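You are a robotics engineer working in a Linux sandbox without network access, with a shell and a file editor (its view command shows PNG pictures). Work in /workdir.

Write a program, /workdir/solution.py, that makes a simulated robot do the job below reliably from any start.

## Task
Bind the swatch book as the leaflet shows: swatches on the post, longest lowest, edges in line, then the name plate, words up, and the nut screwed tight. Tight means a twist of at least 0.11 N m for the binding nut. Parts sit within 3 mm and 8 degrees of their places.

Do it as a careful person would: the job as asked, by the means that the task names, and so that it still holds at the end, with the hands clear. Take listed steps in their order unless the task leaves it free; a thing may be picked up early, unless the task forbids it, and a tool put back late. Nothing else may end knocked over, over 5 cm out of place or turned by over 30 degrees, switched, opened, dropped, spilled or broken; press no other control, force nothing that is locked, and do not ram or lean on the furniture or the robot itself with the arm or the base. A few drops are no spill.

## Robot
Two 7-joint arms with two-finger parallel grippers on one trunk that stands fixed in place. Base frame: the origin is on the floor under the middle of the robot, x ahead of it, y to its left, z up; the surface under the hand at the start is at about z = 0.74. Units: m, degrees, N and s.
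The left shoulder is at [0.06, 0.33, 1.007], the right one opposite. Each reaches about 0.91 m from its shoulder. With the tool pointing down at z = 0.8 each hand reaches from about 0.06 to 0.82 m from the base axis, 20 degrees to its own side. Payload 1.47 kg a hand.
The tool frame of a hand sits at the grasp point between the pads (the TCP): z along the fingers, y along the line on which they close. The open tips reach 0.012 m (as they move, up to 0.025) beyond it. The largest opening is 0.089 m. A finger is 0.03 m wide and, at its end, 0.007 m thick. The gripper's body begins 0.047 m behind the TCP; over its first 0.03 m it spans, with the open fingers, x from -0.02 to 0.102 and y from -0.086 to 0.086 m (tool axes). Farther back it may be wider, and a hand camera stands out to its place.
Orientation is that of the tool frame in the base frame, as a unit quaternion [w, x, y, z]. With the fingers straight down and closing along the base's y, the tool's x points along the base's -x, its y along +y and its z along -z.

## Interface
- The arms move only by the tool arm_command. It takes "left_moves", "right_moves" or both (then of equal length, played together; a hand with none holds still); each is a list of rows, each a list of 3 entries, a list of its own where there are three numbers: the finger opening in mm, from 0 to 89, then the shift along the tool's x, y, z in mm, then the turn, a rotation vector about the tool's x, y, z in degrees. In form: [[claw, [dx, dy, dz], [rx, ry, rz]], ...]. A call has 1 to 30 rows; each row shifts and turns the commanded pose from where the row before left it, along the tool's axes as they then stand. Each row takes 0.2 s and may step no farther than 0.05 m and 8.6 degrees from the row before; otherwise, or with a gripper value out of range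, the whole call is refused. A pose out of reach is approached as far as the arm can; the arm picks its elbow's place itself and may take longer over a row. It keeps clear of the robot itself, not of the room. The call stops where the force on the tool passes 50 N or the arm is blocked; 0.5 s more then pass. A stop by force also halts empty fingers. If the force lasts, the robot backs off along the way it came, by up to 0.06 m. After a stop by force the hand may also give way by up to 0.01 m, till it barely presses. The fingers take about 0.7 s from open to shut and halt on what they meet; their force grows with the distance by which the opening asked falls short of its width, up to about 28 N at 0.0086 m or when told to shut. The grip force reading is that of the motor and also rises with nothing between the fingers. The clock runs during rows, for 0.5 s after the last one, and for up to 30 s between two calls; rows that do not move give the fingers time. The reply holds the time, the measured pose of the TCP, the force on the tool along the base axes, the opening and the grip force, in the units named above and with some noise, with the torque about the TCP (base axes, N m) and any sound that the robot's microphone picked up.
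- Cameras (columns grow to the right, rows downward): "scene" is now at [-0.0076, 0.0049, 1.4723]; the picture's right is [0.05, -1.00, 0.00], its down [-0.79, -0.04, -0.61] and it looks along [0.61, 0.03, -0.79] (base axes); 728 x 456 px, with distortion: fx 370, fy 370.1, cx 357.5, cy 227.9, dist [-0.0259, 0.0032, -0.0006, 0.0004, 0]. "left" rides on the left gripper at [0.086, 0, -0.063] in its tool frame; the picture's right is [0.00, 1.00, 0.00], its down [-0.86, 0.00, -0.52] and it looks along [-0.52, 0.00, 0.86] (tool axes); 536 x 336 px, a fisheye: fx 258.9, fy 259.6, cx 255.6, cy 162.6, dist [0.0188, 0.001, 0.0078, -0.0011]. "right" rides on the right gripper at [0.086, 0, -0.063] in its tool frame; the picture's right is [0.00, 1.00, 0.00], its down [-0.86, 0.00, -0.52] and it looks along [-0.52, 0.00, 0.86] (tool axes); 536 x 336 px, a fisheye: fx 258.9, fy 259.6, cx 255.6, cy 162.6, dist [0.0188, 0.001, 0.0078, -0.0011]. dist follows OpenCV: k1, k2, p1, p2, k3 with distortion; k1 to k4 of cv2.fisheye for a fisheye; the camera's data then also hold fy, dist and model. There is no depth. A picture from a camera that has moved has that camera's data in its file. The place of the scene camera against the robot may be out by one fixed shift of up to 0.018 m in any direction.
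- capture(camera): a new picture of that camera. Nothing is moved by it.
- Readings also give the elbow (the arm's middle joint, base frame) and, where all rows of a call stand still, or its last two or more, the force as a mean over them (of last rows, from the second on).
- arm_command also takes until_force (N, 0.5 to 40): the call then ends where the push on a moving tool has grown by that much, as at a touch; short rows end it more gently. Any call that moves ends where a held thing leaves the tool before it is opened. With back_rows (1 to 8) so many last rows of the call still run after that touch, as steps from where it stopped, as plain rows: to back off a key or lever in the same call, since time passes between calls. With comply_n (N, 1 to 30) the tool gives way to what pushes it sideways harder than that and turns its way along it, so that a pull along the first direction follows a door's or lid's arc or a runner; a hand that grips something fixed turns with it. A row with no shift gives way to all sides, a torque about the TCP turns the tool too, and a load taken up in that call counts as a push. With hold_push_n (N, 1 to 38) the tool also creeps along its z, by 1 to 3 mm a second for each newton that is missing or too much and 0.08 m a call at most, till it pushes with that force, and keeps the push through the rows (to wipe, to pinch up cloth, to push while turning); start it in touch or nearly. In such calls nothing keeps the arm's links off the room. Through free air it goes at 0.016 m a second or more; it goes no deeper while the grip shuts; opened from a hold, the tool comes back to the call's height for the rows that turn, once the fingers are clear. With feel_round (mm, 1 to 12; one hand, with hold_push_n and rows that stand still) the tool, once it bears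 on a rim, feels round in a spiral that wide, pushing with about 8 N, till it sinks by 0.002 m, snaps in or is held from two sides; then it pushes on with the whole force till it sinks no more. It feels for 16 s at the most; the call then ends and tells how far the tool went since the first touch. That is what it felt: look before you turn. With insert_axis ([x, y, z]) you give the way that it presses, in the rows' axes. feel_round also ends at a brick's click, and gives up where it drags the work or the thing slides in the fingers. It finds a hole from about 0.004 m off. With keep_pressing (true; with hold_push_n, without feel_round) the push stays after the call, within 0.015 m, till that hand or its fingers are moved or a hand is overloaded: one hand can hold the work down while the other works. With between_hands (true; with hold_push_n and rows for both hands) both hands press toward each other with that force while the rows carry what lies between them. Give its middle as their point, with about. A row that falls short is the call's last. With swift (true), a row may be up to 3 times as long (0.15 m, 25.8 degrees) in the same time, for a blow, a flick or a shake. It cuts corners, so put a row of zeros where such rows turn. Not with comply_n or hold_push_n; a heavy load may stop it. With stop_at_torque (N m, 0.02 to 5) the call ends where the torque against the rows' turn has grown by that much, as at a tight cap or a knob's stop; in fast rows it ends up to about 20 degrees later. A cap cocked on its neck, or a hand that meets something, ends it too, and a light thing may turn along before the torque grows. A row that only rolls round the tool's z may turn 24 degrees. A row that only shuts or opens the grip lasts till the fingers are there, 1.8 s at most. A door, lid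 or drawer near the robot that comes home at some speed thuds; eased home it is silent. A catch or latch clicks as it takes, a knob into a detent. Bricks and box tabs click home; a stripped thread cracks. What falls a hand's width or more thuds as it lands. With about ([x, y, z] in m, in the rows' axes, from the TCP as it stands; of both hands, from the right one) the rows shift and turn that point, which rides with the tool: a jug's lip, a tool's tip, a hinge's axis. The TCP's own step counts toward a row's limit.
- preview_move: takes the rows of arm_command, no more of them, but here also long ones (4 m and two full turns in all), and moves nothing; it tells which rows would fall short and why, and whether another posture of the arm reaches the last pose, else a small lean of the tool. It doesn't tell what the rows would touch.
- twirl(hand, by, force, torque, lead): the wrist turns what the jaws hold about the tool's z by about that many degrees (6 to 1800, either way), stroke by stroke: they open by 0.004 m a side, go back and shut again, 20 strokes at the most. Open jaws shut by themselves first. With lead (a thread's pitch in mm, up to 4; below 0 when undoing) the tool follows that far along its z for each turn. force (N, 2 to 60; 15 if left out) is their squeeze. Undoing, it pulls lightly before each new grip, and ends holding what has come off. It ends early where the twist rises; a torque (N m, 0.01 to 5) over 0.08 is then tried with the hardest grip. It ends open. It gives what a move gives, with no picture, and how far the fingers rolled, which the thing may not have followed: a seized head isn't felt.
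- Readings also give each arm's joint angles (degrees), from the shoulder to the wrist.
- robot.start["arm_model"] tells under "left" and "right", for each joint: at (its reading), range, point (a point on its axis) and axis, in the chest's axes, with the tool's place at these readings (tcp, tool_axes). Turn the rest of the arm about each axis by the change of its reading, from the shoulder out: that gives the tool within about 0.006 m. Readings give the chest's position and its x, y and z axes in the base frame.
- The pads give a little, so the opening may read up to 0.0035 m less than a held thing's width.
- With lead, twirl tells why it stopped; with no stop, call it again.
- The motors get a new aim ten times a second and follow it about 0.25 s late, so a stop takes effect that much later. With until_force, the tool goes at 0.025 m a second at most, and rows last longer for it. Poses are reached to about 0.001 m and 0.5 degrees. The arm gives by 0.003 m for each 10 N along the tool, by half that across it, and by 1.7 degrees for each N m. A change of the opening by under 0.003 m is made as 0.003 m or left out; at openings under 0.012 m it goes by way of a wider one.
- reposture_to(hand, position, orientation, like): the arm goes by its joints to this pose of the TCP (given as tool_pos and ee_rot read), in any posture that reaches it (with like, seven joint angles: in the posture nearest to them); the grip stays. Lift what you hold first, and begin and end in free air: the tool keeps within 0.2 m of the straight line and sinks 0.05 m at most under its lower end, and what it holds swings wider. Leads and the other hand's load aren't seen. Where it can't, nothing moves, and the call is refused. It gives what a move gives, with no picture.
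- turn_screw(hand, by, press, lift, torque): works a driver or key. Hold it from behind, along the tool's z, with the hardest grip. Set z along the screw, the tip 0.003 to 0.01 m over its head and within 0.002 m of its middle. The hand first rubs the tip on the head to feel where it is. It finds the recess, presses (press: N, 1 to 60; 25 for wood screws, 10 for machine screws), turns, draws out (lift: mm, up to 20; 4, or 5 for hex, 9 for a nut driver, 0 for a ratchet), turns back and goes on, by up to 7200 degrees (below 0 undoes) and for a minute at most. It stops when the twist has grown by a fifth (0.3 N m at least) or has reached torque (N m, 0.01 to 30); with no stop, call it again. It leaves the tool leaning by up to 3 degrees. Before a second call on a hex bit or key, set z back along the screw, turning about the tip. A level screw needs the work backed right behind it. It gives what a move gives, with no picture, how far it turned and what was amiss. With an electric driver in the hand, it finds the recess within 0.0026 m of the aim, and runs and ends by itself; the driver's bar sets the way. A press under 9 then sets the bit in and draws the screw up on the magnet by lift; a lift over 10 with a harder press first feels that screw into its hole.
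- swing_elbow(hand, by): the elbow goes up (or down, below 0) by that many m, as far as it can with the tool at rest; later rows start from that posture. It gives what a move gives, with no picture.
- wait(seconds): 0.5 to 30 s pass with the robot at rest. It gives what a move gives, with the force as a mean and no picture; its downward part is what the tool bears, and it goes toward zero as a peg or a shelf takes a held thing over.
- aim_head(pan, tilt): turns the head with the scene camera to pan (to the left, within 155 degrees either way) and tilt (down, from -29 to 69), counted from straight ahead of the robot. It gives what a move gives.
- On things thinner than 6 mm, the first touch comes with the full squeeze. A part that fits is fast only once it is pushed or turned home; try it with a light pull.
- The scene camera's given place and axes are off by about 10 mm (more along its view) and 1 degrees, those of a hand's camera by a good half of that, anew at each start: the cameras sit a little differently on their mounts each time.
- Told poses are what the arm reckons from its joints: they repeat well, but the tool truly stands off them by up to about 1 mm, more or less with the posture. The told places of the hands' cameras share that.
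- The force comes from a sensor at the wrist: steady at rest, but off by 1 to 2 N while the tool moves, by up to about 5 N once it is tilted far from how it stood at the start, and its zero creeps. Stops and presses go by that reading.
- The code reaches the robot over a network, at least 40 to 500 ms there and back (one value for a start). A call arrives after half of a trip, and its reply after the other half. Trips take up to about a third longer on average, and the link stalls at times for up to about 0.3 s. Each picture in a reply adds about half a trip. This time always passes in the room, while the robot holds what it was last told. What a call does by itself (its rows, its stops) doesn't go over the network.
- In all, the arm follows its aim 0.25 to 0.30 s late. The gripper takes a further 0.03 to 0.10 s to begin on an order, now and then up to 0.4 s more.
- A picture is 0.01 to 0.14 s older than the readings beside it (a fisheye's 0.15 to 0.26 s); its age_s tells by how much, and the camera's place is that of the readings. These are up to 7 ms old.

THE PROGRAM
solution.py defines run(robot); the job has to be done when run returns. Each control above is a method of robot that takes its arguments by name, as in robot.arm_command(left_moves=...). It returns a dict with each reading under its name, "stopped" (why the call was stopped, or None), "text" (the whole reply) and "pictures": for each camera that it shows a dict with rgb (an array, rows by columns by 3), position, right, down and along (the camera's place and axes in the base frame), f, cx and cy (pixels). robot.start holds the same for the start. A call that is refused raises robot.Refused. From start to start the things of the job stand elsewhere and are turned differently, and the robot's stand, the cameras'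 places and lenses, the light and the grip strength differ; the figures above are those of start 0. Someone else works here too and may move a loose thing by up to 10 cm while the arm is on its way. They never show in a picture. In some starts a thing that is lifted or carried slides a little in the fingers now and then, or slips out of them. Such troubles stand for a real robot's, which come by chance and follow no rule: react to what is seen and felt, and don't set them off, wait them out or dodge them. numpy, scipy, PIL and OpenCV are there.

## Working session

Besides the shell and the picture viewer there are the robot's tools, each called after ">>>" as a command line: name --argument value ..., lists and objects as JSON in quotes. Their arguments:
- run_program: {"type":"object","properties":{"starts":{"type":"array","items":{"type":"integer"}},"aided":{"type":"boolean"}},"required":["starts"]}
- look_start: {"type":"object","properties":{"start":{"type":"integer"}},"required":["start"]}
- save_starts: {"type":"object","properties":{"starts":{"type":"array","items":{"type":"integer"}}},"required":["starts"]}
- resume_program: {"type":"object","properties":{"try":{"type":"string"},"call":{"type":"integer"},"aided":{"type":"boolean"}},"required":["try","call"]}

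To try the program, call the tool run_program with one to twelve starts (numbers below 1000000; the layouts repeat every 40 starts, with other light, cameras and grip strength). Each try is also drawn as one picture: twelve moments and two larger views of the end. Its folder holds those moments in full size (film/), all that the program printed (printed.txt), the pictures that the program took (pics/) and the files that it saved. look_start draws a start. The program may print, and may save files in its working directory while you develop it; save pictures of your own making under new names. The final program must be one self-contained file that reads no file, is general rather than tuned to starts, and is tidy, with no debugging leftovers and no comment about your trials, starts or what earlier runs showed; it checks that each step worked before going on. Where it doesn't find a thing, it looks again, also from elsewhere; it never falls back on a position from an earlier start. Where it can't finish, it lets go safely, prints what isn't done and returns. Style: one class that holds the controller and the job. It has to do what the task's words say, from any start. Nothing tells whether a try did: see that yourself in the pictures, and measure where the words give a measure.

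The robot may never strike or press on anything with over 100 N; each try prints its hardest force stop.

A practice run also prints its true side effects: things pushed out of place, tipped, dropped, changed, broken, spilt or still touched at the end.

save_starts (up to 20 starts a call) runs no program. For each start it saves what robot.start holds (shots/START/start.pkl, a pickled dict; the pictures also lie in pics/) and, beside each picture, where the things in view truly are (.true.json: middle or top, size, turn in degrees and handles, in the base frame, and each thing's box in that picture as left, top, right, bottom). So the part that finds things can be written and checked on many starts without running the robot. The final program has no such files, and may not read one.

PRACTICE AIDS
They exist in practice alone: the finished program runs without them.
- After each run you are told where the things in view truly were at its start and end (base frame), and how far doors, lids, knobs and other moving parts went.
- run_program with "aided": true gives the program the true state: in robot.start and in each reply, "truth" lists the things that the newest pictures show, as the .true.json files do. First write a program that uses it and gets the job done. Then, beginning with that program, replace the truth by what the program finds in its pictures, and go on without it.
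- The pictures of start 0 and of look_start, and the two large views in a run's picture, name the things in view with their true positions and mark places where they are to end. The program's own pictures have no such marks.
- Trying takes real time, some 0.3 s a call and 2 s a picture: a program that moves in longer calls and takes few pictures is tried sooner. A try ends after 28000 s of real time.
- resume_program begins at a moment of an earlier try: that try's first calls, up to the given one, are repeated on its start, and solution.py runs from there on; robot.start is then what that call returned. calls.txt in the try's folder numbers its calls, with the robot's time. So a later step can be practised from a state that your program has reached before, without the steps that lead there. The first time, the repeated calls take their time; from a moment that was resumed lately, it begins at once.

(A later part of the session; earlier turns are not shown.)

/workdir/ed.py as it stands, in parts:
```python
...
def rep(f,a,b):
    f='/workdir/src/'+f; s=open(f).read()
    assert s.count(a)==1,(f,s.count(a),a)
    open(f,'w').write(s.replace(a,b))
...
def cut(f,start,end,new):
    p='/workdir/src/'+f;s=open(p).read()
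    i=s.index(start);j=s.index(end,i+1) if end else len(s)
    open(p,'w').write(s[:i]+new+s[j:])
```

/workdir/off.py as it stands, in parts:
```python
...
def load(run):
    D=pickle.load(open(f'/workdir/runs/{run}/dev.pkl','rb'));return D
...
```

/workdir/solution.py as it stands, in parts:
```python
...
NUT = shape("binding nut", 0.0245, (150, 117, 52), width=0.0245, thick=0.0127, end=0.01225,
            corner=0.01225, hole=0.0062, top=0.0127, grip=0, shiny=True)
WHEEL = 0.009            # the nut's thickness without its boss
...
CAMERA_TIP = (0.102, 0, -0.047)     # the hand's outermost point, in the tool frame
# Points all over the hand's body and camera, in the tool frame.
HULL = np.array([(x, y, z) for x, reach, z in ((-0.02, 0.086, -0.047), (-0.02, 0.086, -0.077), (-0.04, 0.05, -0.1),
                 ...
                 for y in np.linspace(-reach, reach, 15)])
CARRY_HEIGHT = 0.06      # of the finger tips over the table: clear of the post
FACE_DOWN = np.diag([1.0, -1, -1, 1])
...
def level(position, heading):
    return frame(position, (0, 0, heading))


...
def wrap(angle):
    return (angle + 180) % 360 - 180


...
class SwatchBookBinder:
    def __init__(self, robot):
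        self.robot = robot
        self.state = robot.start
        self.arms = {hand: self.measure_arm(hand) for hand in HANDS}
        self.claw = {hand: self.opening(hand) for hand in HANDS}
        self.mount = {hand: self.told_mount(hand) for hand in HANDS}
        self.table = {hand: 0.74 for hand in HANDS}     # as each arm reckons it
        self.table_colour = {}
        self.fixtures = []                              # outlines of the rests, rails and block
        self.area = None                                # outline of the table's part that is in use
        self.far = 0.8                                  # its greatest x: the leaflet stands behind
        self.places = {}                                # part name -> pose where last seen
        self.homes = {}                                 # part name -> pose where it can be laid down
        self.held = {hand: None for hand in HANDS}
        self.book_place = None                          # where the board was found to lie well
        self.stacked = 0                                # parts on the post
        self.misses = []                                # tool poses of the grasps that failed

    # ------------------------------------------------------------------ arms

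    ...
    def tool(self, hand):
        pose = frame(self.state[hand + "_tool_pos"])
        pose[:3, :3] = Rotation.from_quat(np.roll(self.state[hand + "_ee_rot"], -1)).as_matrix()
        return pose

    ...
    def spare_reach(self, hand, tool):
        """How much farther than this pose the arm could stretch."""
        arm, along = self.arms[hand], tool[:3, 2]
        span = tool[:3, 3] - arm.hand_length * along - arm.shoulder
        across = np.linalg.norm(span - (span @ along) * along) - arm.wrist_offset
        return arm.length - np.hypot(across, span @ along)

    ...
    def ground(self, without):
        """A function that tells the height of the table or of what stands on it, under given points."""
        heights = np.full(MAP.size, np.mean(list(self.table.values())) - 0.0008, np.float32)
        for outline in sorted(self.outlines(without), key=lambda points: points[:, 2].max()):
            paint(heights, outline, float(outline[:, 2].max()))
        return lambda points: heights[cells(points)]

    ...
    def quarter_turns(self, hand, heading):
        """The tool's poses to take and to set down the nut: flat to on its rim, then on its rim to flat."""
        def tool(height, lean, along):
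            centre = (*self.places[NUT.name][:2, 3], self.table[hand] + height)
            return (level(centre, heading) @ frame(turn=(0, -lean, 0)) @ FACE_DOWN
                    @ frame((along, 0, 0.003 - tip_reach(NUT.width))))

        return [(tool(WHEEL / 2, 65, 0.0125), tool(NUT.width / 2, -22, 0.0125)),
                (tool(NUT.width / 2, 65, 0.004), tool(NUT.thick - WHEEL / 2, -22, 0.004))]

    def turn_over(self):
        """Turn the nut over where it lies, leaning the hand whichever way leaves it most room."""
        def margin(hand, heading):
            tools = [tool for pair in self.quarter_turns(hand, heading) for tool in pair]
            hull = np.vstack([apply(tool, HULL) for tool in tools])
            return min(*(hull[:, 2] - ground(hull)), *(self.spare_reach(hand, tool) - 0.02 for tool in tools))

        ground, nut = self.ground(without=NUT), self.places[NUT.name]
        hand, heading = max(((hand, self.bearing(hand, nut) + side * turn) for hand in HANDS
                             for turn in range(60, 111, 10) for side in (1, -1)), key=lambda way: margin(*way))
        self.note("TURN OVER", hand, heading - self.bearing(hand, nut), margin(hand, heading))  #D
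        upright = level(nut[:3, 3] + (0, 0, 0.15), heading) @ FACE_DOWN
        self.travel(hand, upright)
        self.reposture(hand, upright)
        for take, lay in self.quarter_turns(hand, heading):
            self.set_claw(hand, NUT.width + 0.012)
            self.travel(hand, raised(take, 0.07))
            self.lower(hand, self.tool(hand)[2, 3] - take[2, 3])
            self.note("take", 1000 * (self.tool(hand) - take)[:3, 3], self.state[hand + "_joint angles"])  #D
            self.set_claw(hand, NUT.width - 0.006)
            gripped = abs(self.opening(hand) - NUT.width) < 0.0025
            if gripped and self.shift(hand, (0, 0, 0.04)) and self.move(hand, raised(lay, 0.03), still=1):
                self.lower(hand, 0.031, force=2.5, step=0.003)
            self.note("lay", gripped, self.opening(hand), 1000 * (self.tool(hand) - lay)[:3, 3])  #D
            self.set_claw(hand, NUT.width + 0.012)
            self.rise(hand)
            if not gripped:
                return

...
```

```bash
cd /workdir && cat src/40_survey.py; cat r_flip.py; cat x_flip.py; cat t_hull.py; cat ed.py; cat final.sh; cat mk.sh
```

```text
    # ---------------------------------------------------------------- survey

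    def look_at(self, hand, point, heading, height):
        """A picture of a point, from so high over the table and with the camera at this heading."""
        camera, point = self.mount[hand][:3, 3], np.array([min(point[0], self.far), point[1], self.table[hand]])
        ahead = camera[0] - (height - camera[2]) * np.tan(np.radians(20))
        pose = level(point, heading) @ frame((-ahead, 0, height)) @ FACE_DOWN
        self.travel(hand, self.within_reach(hand, pose, point), still=3)
        return self.look(hand)

    def calibrate(self, hand, views, places):
        """Adjust the camera's mount till all views agree on where the swatches lie."""
        parts = [part for part in SWATCHES if part.name in places]
        told, sightings = self.mount[hand], []
        for v, view in enumerate(views):
            for p, part in enumerate(parts):
                place = places[part.name]
                pose = self.find(view, part, middle(part, place), 0.04,
                                 heading_of(place) + np.arange(-8, 9, 4), slack=0.01)
                if pose is not None:
                    pose = min(self.turned_over(part, pose), key=lambda option: apart(option, place))
                    sightings.append((v, p, self.find_edges(view, part, pose, 2)))
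        if len({v for v, _, _ in sightings}) < len(views) - 1:
            return False

        def unpack(values):
            mount = told @ frame(0.006 * values[:3], 0.6 * values[3:6])
            moves, strays = np.split(values[6:].reshape(-1, 3), [len(parts)])
            poses = [places[part.name] @ level((0.02 * x, 0.02 * y, 0), 3 * turn)
                     for part, (x, y, turn) in zip(parts, moves)]
            return mount, poses, [frame(0.0003 * stray) @ view.tool @ mount for view, stray in zip(views, strays)]

        def errors(values):
            _, poses, cameras = unpack(values)
            return np.concatenate([self.edge_errors(views[v], poses[p], found, cameras[v])
                                   for v, p, found in sightings])

        values = np.zeros(6 + 3 * len(parts) + 3 * len(views))
        for scale in (10, 2, 0.7, 0.5):
            if scale < 1:
                sightings = [(v, p, self.find_edges(view, part, poses[p], 2))
                             for v, view in enumerate(views) for p, part in enumerate(parts)]
            weight = np.concatenate([found.weight * (found.edges < 4) for _, _, found in sightings])
            values = adjust(errors, values, weight, scale)
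            self.mount[hand], poses, _ = unpack(values)
        self.note("calibrated", hand, len(parts), np.round(values[:6], 1), np.median(abs(errors(values))[weight > 0.3]), values[-3 * len(views):])  #D
        return np.median(abs(errors(values))[weight > 0.3]) < 0.4

    def survey(self, hand):
        """Calibrate the hand's camera on the swatches on its side; returns the views taken."""
        side = HANDS[hand]
        self.reposture(hand, level((0.42, 0.3 * side, self.table[hand] + 0.28), -90 * side) @ FACE_DOWN)
        for x, y in ((0.56, 0.2), (0.62, 0.1), (0.5, 0.3), (0.56, 0.2)):
            centre = np.array([x, side * y, self.table[hand] + SWATCHES[0].top])
            views = [self.look_at(hand, centre, -90 * side, 0.3)]
            self.learn_table_colour(views[0])
            places = {}
            for part in SWATCHES:
                pose = self.find(views[0], part, centre, 0.24, slack=0.01)
                if pose is not None and middle(part, pose)[1] * side > 0:
                    places[part.name] = raised(pose, centre[2] - pose[2, 3])
            if len(places) < 2:
                continue
            centre = np.mean([middle(part, places[part.name]) for part in SWATCHES if part.name in places], 0)
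            for heading, height, ahead in ((-90, 0.16, -0.04), (0, 0.24, 0), (90, 0.16, 0.04), (90, 0.28, -0.15)):
                views.append(self.look_at(hand, centre + (ahead, 0, 0), heading * side, height))
            if self.calibrate(hand, views, places):
                return views + [self.look_at(hand, (0.58, 0), 90 * side, 0.28)]
        raise RuntimeError(f"the {hand} camera could not be calibrated on the swatches")

    def lies_flat(self, part, pose):
        """Whether a part at this pose lies on the table all along."""
        return apply(pose, footprint(part))[:, 2].max() < self.table[nearest_hand(pose)] + part.thick + 0.003

    def note_place(self, hand, part, pose):
        """Keep a part's pose. The table's felt height is surer than a seen one."""
        if self.lies_flat(part, pose):
            pose = level((*pose[:2, 3], self.table[hand] + part.thick), heading_of(pose))
        self.places[part.name] = pose

    def see_again(self, view, part):
        """Note the part's exact place, if it still lies about where it was; False if it does not."""
        self.note_place(view.hand, part, self.places[part.name])
        pose, found = self.places[part.name], None
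        if tilt_of(pose) < 1:
            found = self.find(view, part, middle(part, pose), 0.02, heading_of(pose) + np.arange(-8, 9, 4),
                              slack=0.0003 if self.lies_flat(part, pose) else 0.003)
        if part is BOARD:
            found = self.fit_book(view, pose if found is None else found)
        elif found is None:     # it lies aslant, or an edge is hidden or faint
            found = self.fit([view], part, pose, place=0.002, turn=1)
        self.note("seen", part.name, 1000 * (found - pose)[:3, 3], wrap(heading_of(found) - heading_of(pose)), self.edge_support(view, part, found), self.has_face_of(view, part, found))  #D
        least = 0.55 if part is BOARD or self.has_face_of(view, part, found) else 0.8
        shown = self.support(view, part, found) > least
        if shown:
            self.note_place(view.hand, part, found)
        return shown

    def is_possible(self, part, pose):
        """Whether the part can lie so: neither steeply, nor high in the air, nor inside something."""
        points = apply(pose, footprint(part, -0.004)) - (0, 0, WHEEL if part is NUT else part.thick)
        gaps = points[:, 2] - self.ground(without=part)(points)
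        return tilt_of(pose) < 50 and np.median(gaps) > -0.002 and gaps.min() < 0.025

    def sightings(self, view, part, point):
        """The poses near a point at which the view seems to show the part, best first."""
        found = []
        for height in (0, 0.012, 0.024):
            centre = np.array([*point[:2], self.table[view.hand] + part.thick + height])
            for _, pose in self.candidates(view, part, centre, 0.18, [0] if part is NUT else range(0, 180, 4)):
                pose = self.fit_aslant([view], part, self.turn_hole_first(view, part, pose))
                if self.has_face_of(view, part, pose) and tilt_of(pose) < 50:
                    found.append((self.support(view, part, pose), pose))
        return distinct(part, found, 0.7)

    def confirm(self, part, pose):
        """Look closely at a sighting from two sides, and note the part's place if it is there."""
        centre = middle(part, pose)
        hand = nearest_hand(frame(centre))
        views = [self.look_at(hand, centre, side * 90 * HANDS[hand], 0.18) for side in (1, -1)]
        starts = [pose] + [self.fit_aslant([view], part, pose) for view in views]
        pose = max((self.fit_aslant(views, part, start) for start in starts),
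                   key=lambda option: sum(self.support(view, part, option) for view in views))
        edges = np.array([self.edge_support(view, part, pose)[:4] for view in views])
        self.note("confirm", part.name, 1000 * middle(part, pose), heading_of(pose), tilt_of(pose), *edges, [self.has_face_of(view, part, pose) for view in views], self.is_possible(part, pose))  #D
        shown = (edges.mean() > 0.7 and edges.max(0).min() > 0.4 and self.is_possible(part, pose)
                 and any(self.has_face_of(view, part, pose) for view in views))
        if shown:
            self.note_place(hand, part, pose)
        return shown

    def locate(self, part):
        """Look for a part, first round its last place and then all over the work space."""
        last = middle(part, self.places[part.name]) if part.name in self.places else np.array([0.55, 0, 0])
        grid = [(x, y, 0) for x in (0.5, 0.68) for y in (0.1, 0.3, -0.3, -0.1)]
        for heading, height in ((90, 0.24), (0, 0.18)):
            for point in [last, *sorted(grid, key=lambda point: np.linalg.norm(point - last))]:
                hand = nearest_hand(frame(point))
                view = self.look_at(hand, point, heading * HANDS[hand], height)
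                for _, pose in self.sightings(view, part, point)[:2]:
                    if middle(part, pose)[0] < self.far + 0.06 and self.confirm(part, pose):
                        return
        raise RuntimeError(f"the {part.name} is nowhere to be seen")

    def find_laid_out(self, views, part):
        """The pose of a part at its usual height on which three views agree, as the nearest has it."""
        for view in views:
            pose = self.find(view, part, np.array([0.58, 0, self.table[view.hand] + part.top]), 0.38)
            if pose is not None:
                centre = np.array([*middle(part, pose)[:2], self.table[view.hand] + part.top])
                nearest_first = sorted(views, key=lambda other: np.linalg.norm(self.camera(other)[:3, 3] - centre))
                poses = [self.find(other, part, centre, 0.02, heading_of(pose) + np.arange(-8, 9, 4))
                         for other in nearest_first]
                poses = [found for found in poses
                         if found is not None and np.linalg.norm(middle(part, found) - centre) < 0.01]
                self.note("stock", part.name, 1000 * centre, len(poses))  #D
                if len(poses) >= 3:
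                    return poses[0]
        return None

    def take_stock(self):
        """Calibrate both hands, find all parts and map the work space."""
        views = [view for hand in HANDS for view in self.survey(hand)]
        for part in PARTS:
            if (pose := self.find_laid_out(views, part)) is not None:
                self.places[part.name] = pose
        for part in PARTS:
            if part.name not in self.places:
                self.locate(part)
        self.map_work_space()
        for hand in HANDS:
            self.feel_table(hand)

    def map_work_space(self):
        """Note what the parts lie on, and the area that the job takes up."""
        self.homes = dict(self.places)
        for part in LAYERS:
            pose = self.places[part.name]
            for stand in (BLOCK,) if part is PLATE else (REST, RAIL):
                top = (*middle(part, pose)[:2], self.table[nearest_hand(pose)] + stand.top)
                self.fixtures.append(apply(level(top, heading_of(pose)), footprint(stand)))
        self.area = np.vstack([apply(self.places[part.name], footprint(part, 0.015)) for part in PARTS])
        self.far = self.area[:, 0].max()

    def outlines(self, without):
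        """The top faces of all that stands on the table, but for one part."""
        outlines = list(self.fixtures)
        outlines += [apply(self.places[part.name], footprint(part)) for part in PARTS[self.stacked:]
                     if part is not without and part.name in self.places]
        if without is not BOARD and BOARD.name in self.places:
            book = self.places[BOARD.name]
            post = [(x, y, POST.top - BOARD.thick) for x in (-0.004, 0.004) for y in (-0.004, 0.004)]
            outlines.append(apply(book, post))
            outlines += [apply(raised(book, layer_height(index + 1)), footprint(part))
                         for index, part in enumerate(LAYERS[:self.stacked])]
        return outlines

    def ground(self, without):
        """A function that tells the height of the table or of what stands on it, under given points."""
        heights = np.full(MAP.size, np.mean(list(self.table.values())) - 0.0008, np.float32)
        for outline in sorted(self.outlines(without), key=lambda points: points[:, 2].max()):
            paint(heights, outline, float(outline[:, 2].max()))
        return lambda points: heights[cells(points)]

    def free_room(self, without=None):
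        """A function that tells how far points are from the things and the work space's rim."""
        bare = np.zeros(MAP.size, np.uint8)
        paint(bare, self.area, 1)
        for outline in self.outlines(without) + [apply(self.homes[PLATE.name], finger_room(PLATE, PLATE.grip))]:
            paint(bare, outline, 0)
        distance = (ndimage.distance_transform_edt(bare) - ndimage.distance_transform_edt(1 - bare)) * MAP.cell
        return lambda points: distance[cells(points)]

    @staticmethod
    def spots():
        """A grid over the part of the table that both hands reach."""
        return np.array([(x, y, 0) for x in np.arange(0.3, 0.7, 0.005) for y in np.arange(-0.25, 0.25, 0.005)])

    def bareness(self, spots):
        """How well spots suit as a bare place near the middle of the work space."""
        return np.minimum(self.free_room()(spots), 0.04) - 0.03 * np.linalg.norm(spots - (0.52, 0, 0), axis=1)

    def feel_table(self, hand):
        """Touch the bare table to learn its height, and with it that of the camera."""
        spots, reach = self.spots(), tip_reach(0.02)
        merit = self.bareness(spots)
        self.set_claw(hand, 0.02)
        for _ in range(4):
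            spot = spots[merit.argmax()]
            self.travel(hand, level(spot + (0, 0, self.table[hand] + reach + 0.025), 0) @ FACE_DOWN)
            touched = not self.lower(hand, 0.04, step=0.002)
            higher = self.tool(hand)[2, 3] - reach - self.table[hand]
            self.note("table", hand, higher, self.state[hand + "_contact_force"], spot)  #D
            self.rise(hand)
            if touched and abs(higher) < 0.003:
                self.table[hand] += higher
                self.mount[hand] = frame((0, 0, -higher)) @ self.mount[hand]
                self.set_claw(hand, WIDE_OPEN)
                return
            merit[np.linalg.norm(spots - spot, axis=1) < 0.06] = -1
        raise RuntimeError(f"the {hand} hand did not feel the table")

    def book_margin(self, posts, heading, room):
        """The least room or reach to spare for the work on a board with its post at these points."""
        def at(points):
            return posts[:, None] + apply(level((0, 0, 0), heading), points)

        margins = [room(at(np.vstack([footprint(BOARD), finger_room(BOARD, 0.025)]))).min(1),
                   self.far - 0.06 - posts[:, 0]]
        for arm in self.arms.values():
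            spans = at([(0, 0, 0), (-0.07, 0, 0)])[..., :2] - arm.shoulder[:2]
            bearings = np.degrees(np.arctan2(spans[:, 0, 1], spans[:, 0, 0]))
            margins += [0.695 - np.linalg.norm(spans, axis=2).max(1), (165 - abs(wrap(heading - bearings))) / 1000]
        return np.min(margins, axis=0)

    def better_place(self):
        """A pose for the board at which both hands can work on it; None if it lies well enough."""
        book, spots, room = self.places[BOARD.name], self.spots(), self.free_room(without=BOARD)
        now = self.book_margin(book[None, :3, 3], heading_of(book), room)[0] if self.lies_flat(BOARD, book) else -1
        options = []
        for turn in range(-180, 180, 10):
            margins = self.book_margin(spots, heading_of(book) + turn, room)
            merit = np.minimum(margins, 0.02) - 0.01 * np.linalg.norm(spots[:, :2] - (0.5, 0), axis=1)
            best = merit.argmax()
            options.append((merit[best] - 7e-5 * abs(turn), margins[best], turn, spots[best]))
        _, margin, turn, spot = max(options, key=lambda option: option[0])
        self.note("margin", now, margin, turn, spot)  #D
        if now >= 0 or margin < now + 0.008:
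            return None
        return level(spot + (0, 0, self.table[nearest_hand(book)] + BOARD.top), heading_of(book) + turn)
def run(robot):
    b = Dev(robot)
    try:
        b.take_stock(); b.bring_book()
        def take():
            for _ in range(6):
                if h := b.pick(NUT):
                    if b.held[h].ready: return h
                    b.put_back(h)
        for k in range(3):
            h = take(); up = b.is_boss_up(h); t = b.T(h, NUT, 'BOSS %s' % up); b.put_back(h); b.locate(NUT)
            if k < 2: b.turn_over()
        b.clear_hands()
    finally:
        b.dump()
def run(robot):
    b=restored(robot)
    b.stacked=9
    try:
        b.locate(NUT); b.add(NUT); b.clear_hands()
    finally:
        b.dump()
from off import *
import re
ims=[]
for run in ('041_start34','041_start35','041_start36','041_start38','040_start39'):
    D=load(run);L=open(f'runs/{run}/dev.txt').read().split('\n');last=None
    for j,l in enumerate(L):
        if ' look ' in l: last=int(l.split()[2])
        if 'confirm binding' in l: nut=np.array(re.findall(r'-?[\d.]+',l.split('[')[1].split(']')[0]),float)/1000
        if 'TURN OVER' in l:
            hand,rel=l.split()[3],float(l.split()[4])
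            take=[x for x in L[j:] if ' take ' in x][0]
            s=D['shots'][last];me=D['me']
            b=SwatchBookBinder.__new__(SwatchBookBinder);b.__dict__.update(me);b.places=dict(s['places']);b.stacked=s['stacked'];b.places[NUT.name]=level(nut,0)
            head=b.bearing(hand,b.places[NUT.name])+rel;tool=b.quarter_turns(hand,head)[0][0]
            g=b.ground(NUT)
            # ground in the frame of the swing: rows behind the nut, columns aside
            xs=np.arange(-0.25,0.15,0.002);ys=np.arange(-0.12,0.12,0.002)
            P=apply(level(nut,head),np.stack(np.meshgrid(xs,ys,[0],indexing='ij'),-1)[:,:,0])
            im=cv2.applyColorMap(np.clip((g(P)-0.738)*5000,0,255).astype(np.uint8),cv2.COLORMAP_VIRIDIS)
            cv2.circle(im,(60,125),6,(0,0,255),1)
            T=truths(s['truth'])
            if 'back board' in T:
                t=T['back board'];c=apply(np.linalg.inv(level(nut,head))@level(t['centre'],t['yaw']),[(x,y,0) for x,y in((.09,.029),(.09,-.029),(-.09,-.029),(-.09,.029))])
                cv2.polylines(im,[np.int32(np.column_stack([(c[:,1]+.12)/.002,(c[:,0]+.25)/.002]))],True,(255,255,255))
            im=cv2.resize(im,None,fx=1.4,fy=1.4);cv2.putText(im,run[-2:]+' '+take.split(']')[0].split()[-1],(2,14),0,.5,(255,255,255));ims.append(np.pad(im,((0,0),(0,4),(0,0))))
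cv2.imwrite('v/hull.png',np.hstack(ims))
import sys
def rep(f,a,b):
    f='/workdir/src/'+f; s=open(f).read()
    assert s.count(a)==1,(f,s.count(a),a)
    open(f,'w').write(s.replace(a,b))
H,A,E,S,J='10_head.py','20_arm.py','30_eye.py','40_survey.py','50_job.py'
def cut(f,start,end,new):
    p='/workdir/src/'+f;s=open(p).read()
    i=s.index(start);j=s.index(end,i+1) if end else len(s)
    open(p,'w').write(s[:i]+new+s[j:])
#!/bin/bash
cd /workdir; cat src/*.py | grep -v '#D$' > solution.py; python3 -m py_compile solution.py && wc -l solution.py
#!/bin/bash
# usage: mk.sh [extra files]  -> solution.py
cd /workdir; cat src/*.py > core.py; cat core.py "$@" > solution.py
```

```bash
cd /workdir && grep -n -E "TURN OVER| take | lay |BOSS" runs/041_start35/dev.txt runs/040_start39/dev.txt runs/041_start34/dev.txt | cut -c1-260; cat dev.py; ls runs/041_start35; head -5 runs/041_start35/calls.txt
```

```text
runs/041_start35/dev.txt:52:194 BOSS False binding nut tcp [ 462.6 -142.7  828.5] F [0.2, 0.3, -0.5] w 0.0248 17.1 [([463, -143, 806], 32.0, 0)]
runs/041_start35/dev.txt:58:218 TURN OVER left -80.0 0.0126
runs/041_start35/dev.txt:60:240 take [0.37 0.48 0.4 ] [-1.0, 69.0, 27.0, 66.2, 40.9, 69.7, -123.7]
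runs/041_start35/dev.txt:62:250 lay True 0.0248 [-0.16 -0.85  0.58]
runs/041_start35/dev.txt:63:261 take [0.01 0.4  0.56] [-0.3, 68.7, 25.4, 65.9, 42.2, 70.7, -124.1]
runs/041_start35/dev.txt:65:270 lay True 0.0244 [ 0.22 -0.95  1.55]
runs/041_start35/dev.txt:74:296 BOSS True binding nut tcp [608.  -39.  827.2] F [0.0, 0.1, -0.2] w 0.024 16.4 [([606, -41, 806], -74.0, 180)]
runs/041_start35/dev.txt:80:319 TURN OVER right 80.0 0.0067
runs/041_start35/dev.txt:83:331 take [ 0.4  -0.23  9.9 ] [-10.1, 67.8, 26.8, 66.7, 41.2, 70.1, -123.1]
runs/041_start35/dev.txt:84:332 lay False 0.0188 [  9.34 -33.74   7.08]
runs/041_start35/dev.txt:92:352 BOSS True binding nut tcp [659.9 -51.  827.2] F [0.4, 0.4, -0.2] w 0.024 16.3 [([658, -52, 806], -74.0, 180)]
runs/040_start39/dev.txt:24:1505 TURN OVER left -70.0 0.014
runs/040_start39/dev.txt:27:1524 take [ 0.23 -0.4   6.8 ] [0.1, 57.7, 27.8, 87.3, 52.4, 56.6, -130.2]
runs/040_start39/dev.txt:29:1534 lay True 0.0244 [ 0.82 -0.21  0.68]
runs/040_start39/dev.txt:31:1545 take [0.83 1.31 6.96] [-0.3, 57.7, 27.5, 87.1, 52.3, 57.4, -130.3]
runs/040_start39/dev.txt:33:1555 lay True 0.0244 [ 0.28 -0.23  1.45]
runs/041_start34/dev.txt:50:165 BOSS False binding nut tcp [586.6 128.9 827.5] F [-0.2, 0.1, 0.0] w 0.0241 16.5 [([586, 129, 806], -15.0, 1)]
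runs/041_start34/dev.txt:56:192 TURN OVER left -70.0 0.0124
runs/041_start34/dev.txt:58:209 take [ 0.31 -0.68  0.4 ] [-6.8, 55.1, 25.3, 91.8, 55.9, 57.0, -134.1]
runs/041_start34/dev.txt:60:218 lay True 0.0248 [ 1.35 -0.18  0.58]
runs/041_start34/dev.txt:61:229 take [-1.04 -1.1   0.66] [-4.6, 53.9, 21.8, 92.0, 58.8, 58.9, -135.4]
runs/041_start34/dev.txt:63:238 lay True 0.0248 [1.18 0.02 1.45]
runs/041_start34/dev.txt:72:263 BOSS True binding nut tcp [587.9   2.4 826.8] F [-0.2, 0.3, -0.4] w 0.0248 16.5 [([585, 1, 807], -20.0, 180)]
runs/041_start34/dev.txt:78:291 TURN OVER left 80.0 0.0219
runs/041_start34/dev.txt:81:305 take [ 0.29  1.19 14.8 ] [66.3, 46.4, -18.1, 101.1, -54.5, 68.0, 140.6]
runs/041_start34/dev.txt:82:307 lay False 0.0181 [-21.26 -25.47  11.98]
runs/041_start34/dev.txt:90:326 BOSS True binding nut tcp [541.   72.6 825.6] F [0.0, 0.2, 0.0] w 0.0244 16.2 [([538, 73, 806], -20.0, 180)]


import pickle, time, traceback
np.set_printoptions(precision=2, suppress=True, linewidth=200)
KEYS = {p.name: ('s%d' % round(p.length * 1000) if 'swatch' in p.name else p.name) for p in PARTS}
class Dev(SwatchBookBinder):
    def __init__(s, robot):
        s.log = open('dev.txt', 'w'); s.shots = []; s.truth = robot.start.get('truth'); s.known = {}
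        s.t0 = time.time()
        super().__init__(robot)
    def note(s, *a):
        print('%.0f' % s.state['time'], *[np.round(x, 4) if isinstance(x, float) else x for x in a], file=s.log, flush=True)
    def look(s, hand):
        r = s.robot.capture(camera=hand); s.truth = r.get('truth')
        v = s.make_view(hand, r['pictures'][hand])
        tag = '/'.join(f.name for f in traceback.extract_stack()[-4:-1])
        s.shots.append(dict(hand=hand, tag=tag, pic=r['pictures'][hand], state={k: x for k, x in s.state.items() if k not in ('pictures', 'truth', 'text', 'arm_model')}, truth=s.truth,
                            mount=s.mount[hand].copy(), table=s.table[hand], stacked=s.stacked, places=dict(s.places), held=s.held[hand] and Record(**s.held[hand].__dict__), colour=dict(s.table_colour), claw=dict(s.claw)))
        ch = []
        for x in s.truth or []:
            if 'size' not in x: continue
            k = x['name']
            if k == 'leather swatch': k = 's%d' % round(1000 * max(x['size'][:2]))
            elif k == 'swatch rest': k = 'restL' if x['centre'][1] > 0 else 'restR'
            now = np.array([*(1000 * np.array(x['centre'])), x['yaw'], x['tilt']])
            if k in s.known and (abs(now - s.known[k])[[0, 1, 2, 4]].max() > 3 or abs(wrap(now[3] - s.known[k][3])) > 3): ch.append('%s%s' % (k, np.round(now).astype(int).tolist())); s.known[k] = now
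            s.known.setdefault(k, now)
        s.note('look', len(s.shots) - 1, hand, tag, 'j', *np.round(s.state[hand + '_joint angles']).astype(int), *ch)
        return v
    def reposture(s, hand, goal):
        s.note('reposture', hand, goal[:3, 3], s.state[hand + '_joint angles']); super().reposture(hand, goal)
    def send(s, hand, rows, **k):
        r = super().send(hand, rows, **k)
        if not r: s.note('stop', hand, traceback.extract_stack()[-3].name, s.state['stopped'].split(':', 1)[-1][:70], 'F', s.state[hand + '_contact_force'], 'p', s.state[hand + '_tool_pos'])
        for l in s.state['text'].split('\n'):
            if any(w in l for w in ('sound', 'thud', 'crack', 'click', 'short', 'heard', 'microphone')): s.note('TEXT', l[:200])
        return r
    def dump(s):
        st = {k: x for k, x in s.robot.start.items()}
        pickle.dump(dict(shots=s.shots, start=st, me={k: x for k, x in s.__dict__.items() if k not in ('robot', 'log', 'shots', 'state')}), open('dev.pkl', 'wb'))
        s.note('end real', time.time() - s.t0, 'cpu', time.process_time())
    def tr(s, hand, t=''):
        T = s.robot.capture(camera=hand).get('truth') or []
        s.note(t, 'tcp', np.round(1000 * s.tool(hand)[:3, 3], 1), 'hd %.0f' % heading_of(s.tool(hand) @ FACE_DOWN), 'F', s.state[hand + '_contact_force'], 'T', s.state[hand + '_torque'], 'w', s.opening(hand),
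               [(x['name'][-5:], [round(1000 * c) for c in x['centre']], x['yaw'], x['tilt']) for x in T if x['name'] in ('binding nut', 'back board', 'name plate')])
    def T(s, hand, part, t=''):
        T = s.robot.capture(camera=hand).get('truth') or []
        x = [x for x in T if 'size' in x and (x['name'] == part.name or x['name'] == 'leather swatch' and 'swatch' in part.name and abs(max(x['size'][:2]) - part.length) < 0.004)]
        s.note(t, part.name, 'tcp', np.round(1000 * s.tool(hand)[:3, 3], 1), 'F', s.state[hand + '_contact_force'], 'w', s.opening(hand), s.state[hand + '_gripper_force'], [([round(1000 * c) for c in y['centre']], y['yaw'], y['tilt']) for y in x])
        return x[0] if x else None
calls.txt
dev.pkl
dev.txt
film
film.png
pics
printed.txt
solution.py
1 2.2 s reposture_to
2 4.7 s arm_command
3 4.8 s capture
4 10.2 s arm_command
5 10.4 s capture
```

```bash
cd /workdir && sed -n 78,86p runs/041_start35/dev.txt | cut -c1-260; echo; sed -n 23,34p runs/040_start39/dev.txt | cut -c1-260;echo; sed -n 77,84p runs/041_start34/dev.txt | cut -c1-260; python3 - <<'E'
import pickle,numpy as np
np.set_printoptions(precision=3,suppress=True)
import glob
s=pickle.load(open(sorted(glob.glob('shots/*/start.pkl'))[0],'rb'))
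m=s['arm_model']['left']
R=np.array(m['tool_axes']);t=np.array(m['tcp'])
print((np.array(m['point'])-t)@R.T, np.array(m['axis'])@R.T, m['at'], m['range'])
E
```

```text
319 look 23 right locate/confirm/look_at j 7 45 31 64 -22 76 -55
319 confirm binding nut [658.09 -51.77 749.43] 0.019 1.2321 [1. 1. 1. 1.] [1. 1. 1. 1.] [np.True_, np.True_] True
319 TURN OVER right 80.0 0.0067
321 reposture right [ 0.66 -0.05  0.9 ] [5.5, 46.3, 32.8, 66.4, -24.2, 73.8, -68.0]
331 stop right lower  the force on the tool changed by as much as was asked; the commanded  F [0.0, -0.2, 1.2] p [0.6623, -0.0663, 0.7748]
331 take [ 0.4  -0.23  9.9 ] [-10.1, 67.8, 26.8, 66.7, 41.2, 70.1, -123.1]
332 lay False 0.0188 [  9.34 -33.74   7.08]
335 grasp binding nut right at [0. 0.] 30 bites [10.7 10.7] slant 0 tilt 0 True
340 look 24 right run/take/pick j 32 47 -11 73 9 61 -10

1505 confirm binding nut [553.13 -76.65 750.11] 0.0111 1.1726 [1. 1. 1. 1.] [1. 1. 1. 1.] [np.True_, np.True_] True
1505 TURN OVER left -70.0 0.014
1514 reposture left [ 0.55 -0.08  0.9 ] [14.5, 42.3, 37.5, 75.0, -25.4, 71.1, -56.5]
1524 stop left lower  the force on the tool changed by as much as was asked; the commanded  F [0.1, 0.1, 0.9] p [0.5583, -0.0631, 0.7718]
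1524 take [ 0.23 -0.4   6.8 ] [0.1, 57.7, 27.8, 87.3, 52.4, 56.6, -130.2]
1534 stop left lower  the force on the tool changed by as much as was asked; the commanded  F [0.5, 0.4, 0.9] p [0.5473, -0.0956, 0.7686]
1534 lay True 0.0244 [ 0.82 -0.21  0.68]
1545 stop left lower  the force on the tool changed by as much as was asked; the commanded  F [0.7, 0.2, 1.1] p [0.5601, -0.058, 0.772]
1545 take [0.83 1.31 6.96] [-0.3, 57.7, 27.5, 87.1, 52.3, 57.4, -130.3]
1555 stop left lower  the force on the tool changed by as much as was asked; the commanded  F [0.5, 0.4, 1.2] p [0.5494, -0.0882, 0.7685]
1555 lay True 0.0244 [ 0.28 -0.23  1.45]
1558 grasp binding nut right at [0. 0.] 30 bites [10.7 10.7] slant 0 tilt 0 True

291 confirm binding nut [538.96  73.24 748.76] -0.0171 4.0263 [1. 1. 1. 1.] [1. 1. 1. 1.] [np.True_, np.True_] True
291 TURN OVER left 80.0 0.0219
296 reposture left [0.54 0.07 0.9 ] [5.3, 19.2, 25.5, 105.0, -9.4, 58.1, 86.3]
305 stop left lower  the force on the tool changed by as much as was asked; the commanded  F [0.5, 1.1, 0.7] p [0.5301, 0.0628, 0.7796]
305 take [ 0.29  1.19 14.8 ] [66.3, 46.4, -18.1, 101.1, -54.5, 68.0, 140.6]
307 lay False 0.0181 [-21.26 -25.47  11.98]
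309 grasp binding nut left at [0. 0.] -30 bites [10.7 10.7] slant 0 tilt 0 True
314 look 24 left run/take/pick j 18 24 11 110 -6 46 3
[[ 0.433  0.122 -0.012]
 [ 0.433  0.122 -0.012]
 [ 0.396  0.267 -0.264]
 [ 0.35   0.243 -0.271]
 [ 0.058  0.049 -0.247]
 [ 0.058  0.049 -0.247]
 [-0.    -0.    -0.15 ]] [[ 0.003 -0.002  1.   ]
 [-0.97  -0.242  0.002]
 [ 0.125 -0.493  0.861]
 [-0.453  0.744  0.492]
 [ 0.739  0.622 -0.26 ]
 [-0.644  0.765 -0.   ]
 [-0.    -0.    -1.   ]] [104.12, -30.43, -74.9, 115.98, -30.63, 74.95, -139.91] [[-175.0, 175.0], [-116.0, 118.0], [-175.0, 175.0], [-3.0, 181.0], [-175.0, 175.0], [-95.0, 178.0], [-175.0, 175.0]]
```

```bash
cd /workdir && python3 - <<'E'
from ed import *
cut(H,"# Points all over the hand's body","CARRY_HEIGHT =","""# Points all over the hand's body, wrist and camera, in the tool frame, from rows of (x, half width, z).
HULL = np.array([(x, y, z) for ends in (((-0.02, 0.086, -0.047), (-0.02, 0.086, -0.08)),
                                        ((-0.02, 0.06, -0.047), (-0.115, 0.06, -0.21)),
                                        ((0.02, 0.04, -0.047), (0.102, 0.04, -0.047)))
                 for x, half, z in np.linspace(*ends, 25) for y in np.linspace(-half, half, 25)])
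""")
rep(H,"""        self.misses = []                                # tool poses of the grasps that failed
""","""        self.misses = []                                # tool poses of the grasps that failed
        self.swings = []                                # headings at which the nut was turned over
""")
rep(J,"""        return [(tool(WHEEL / 2, 65, 0.0125), tool(NUT.width / 2, -22, 0.0125)),
                (tool(NUT.width / 2, 65, 0.004), tool(NUT.thick - WHEEL / 2, -22, 0.004))]""",
"""        return [(tool(WHEEL / 2, 62, 0.0125), tool(NUT.width / 2, -22, 0.0125)),
                (tool(NUT.width / 2, 62, 0.004), tool(NUT.thick - WHEEL / 2, -22, 0.004))]""")
rep(J,'''        """Turn the nut over where it lies, leaning the hand whichever way leaves it most room."""''',
'''        """Turn the nut over where it lies, leaning the hand a new way that leaves it most room."""''')
rep(J,"""            return min(*(hull[:, 2] - ground(hull)), *(self.spare_reach(hand, tool) - 0.02 for tool in tools))
""","""            room = min((hull[:, 2] - ground(hull)).min(), *(self.spare_reach(hand, tool) - 0.02 for tool in tools))
            return room - 0.01 * sum(abs(wrap(heading - tried)) < 25 for tried in self.swings)
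""")
rep(J,"""        upright = level(nut[:3, 3] + (0, 0, 0.15), heading) @ FACE_DOWN
""","""        self.swings.append(heading)
        upright = level(nut[:3, 3] + (0, 0, 0.15), heading) @ FACE_DOWN
""")
E
./mk.sh dev.py r_flip.py; python3 -m py_compile solution.py; awk 'length>120' src/*.py | grep -v '#D$'
```

```text
(no output)
```

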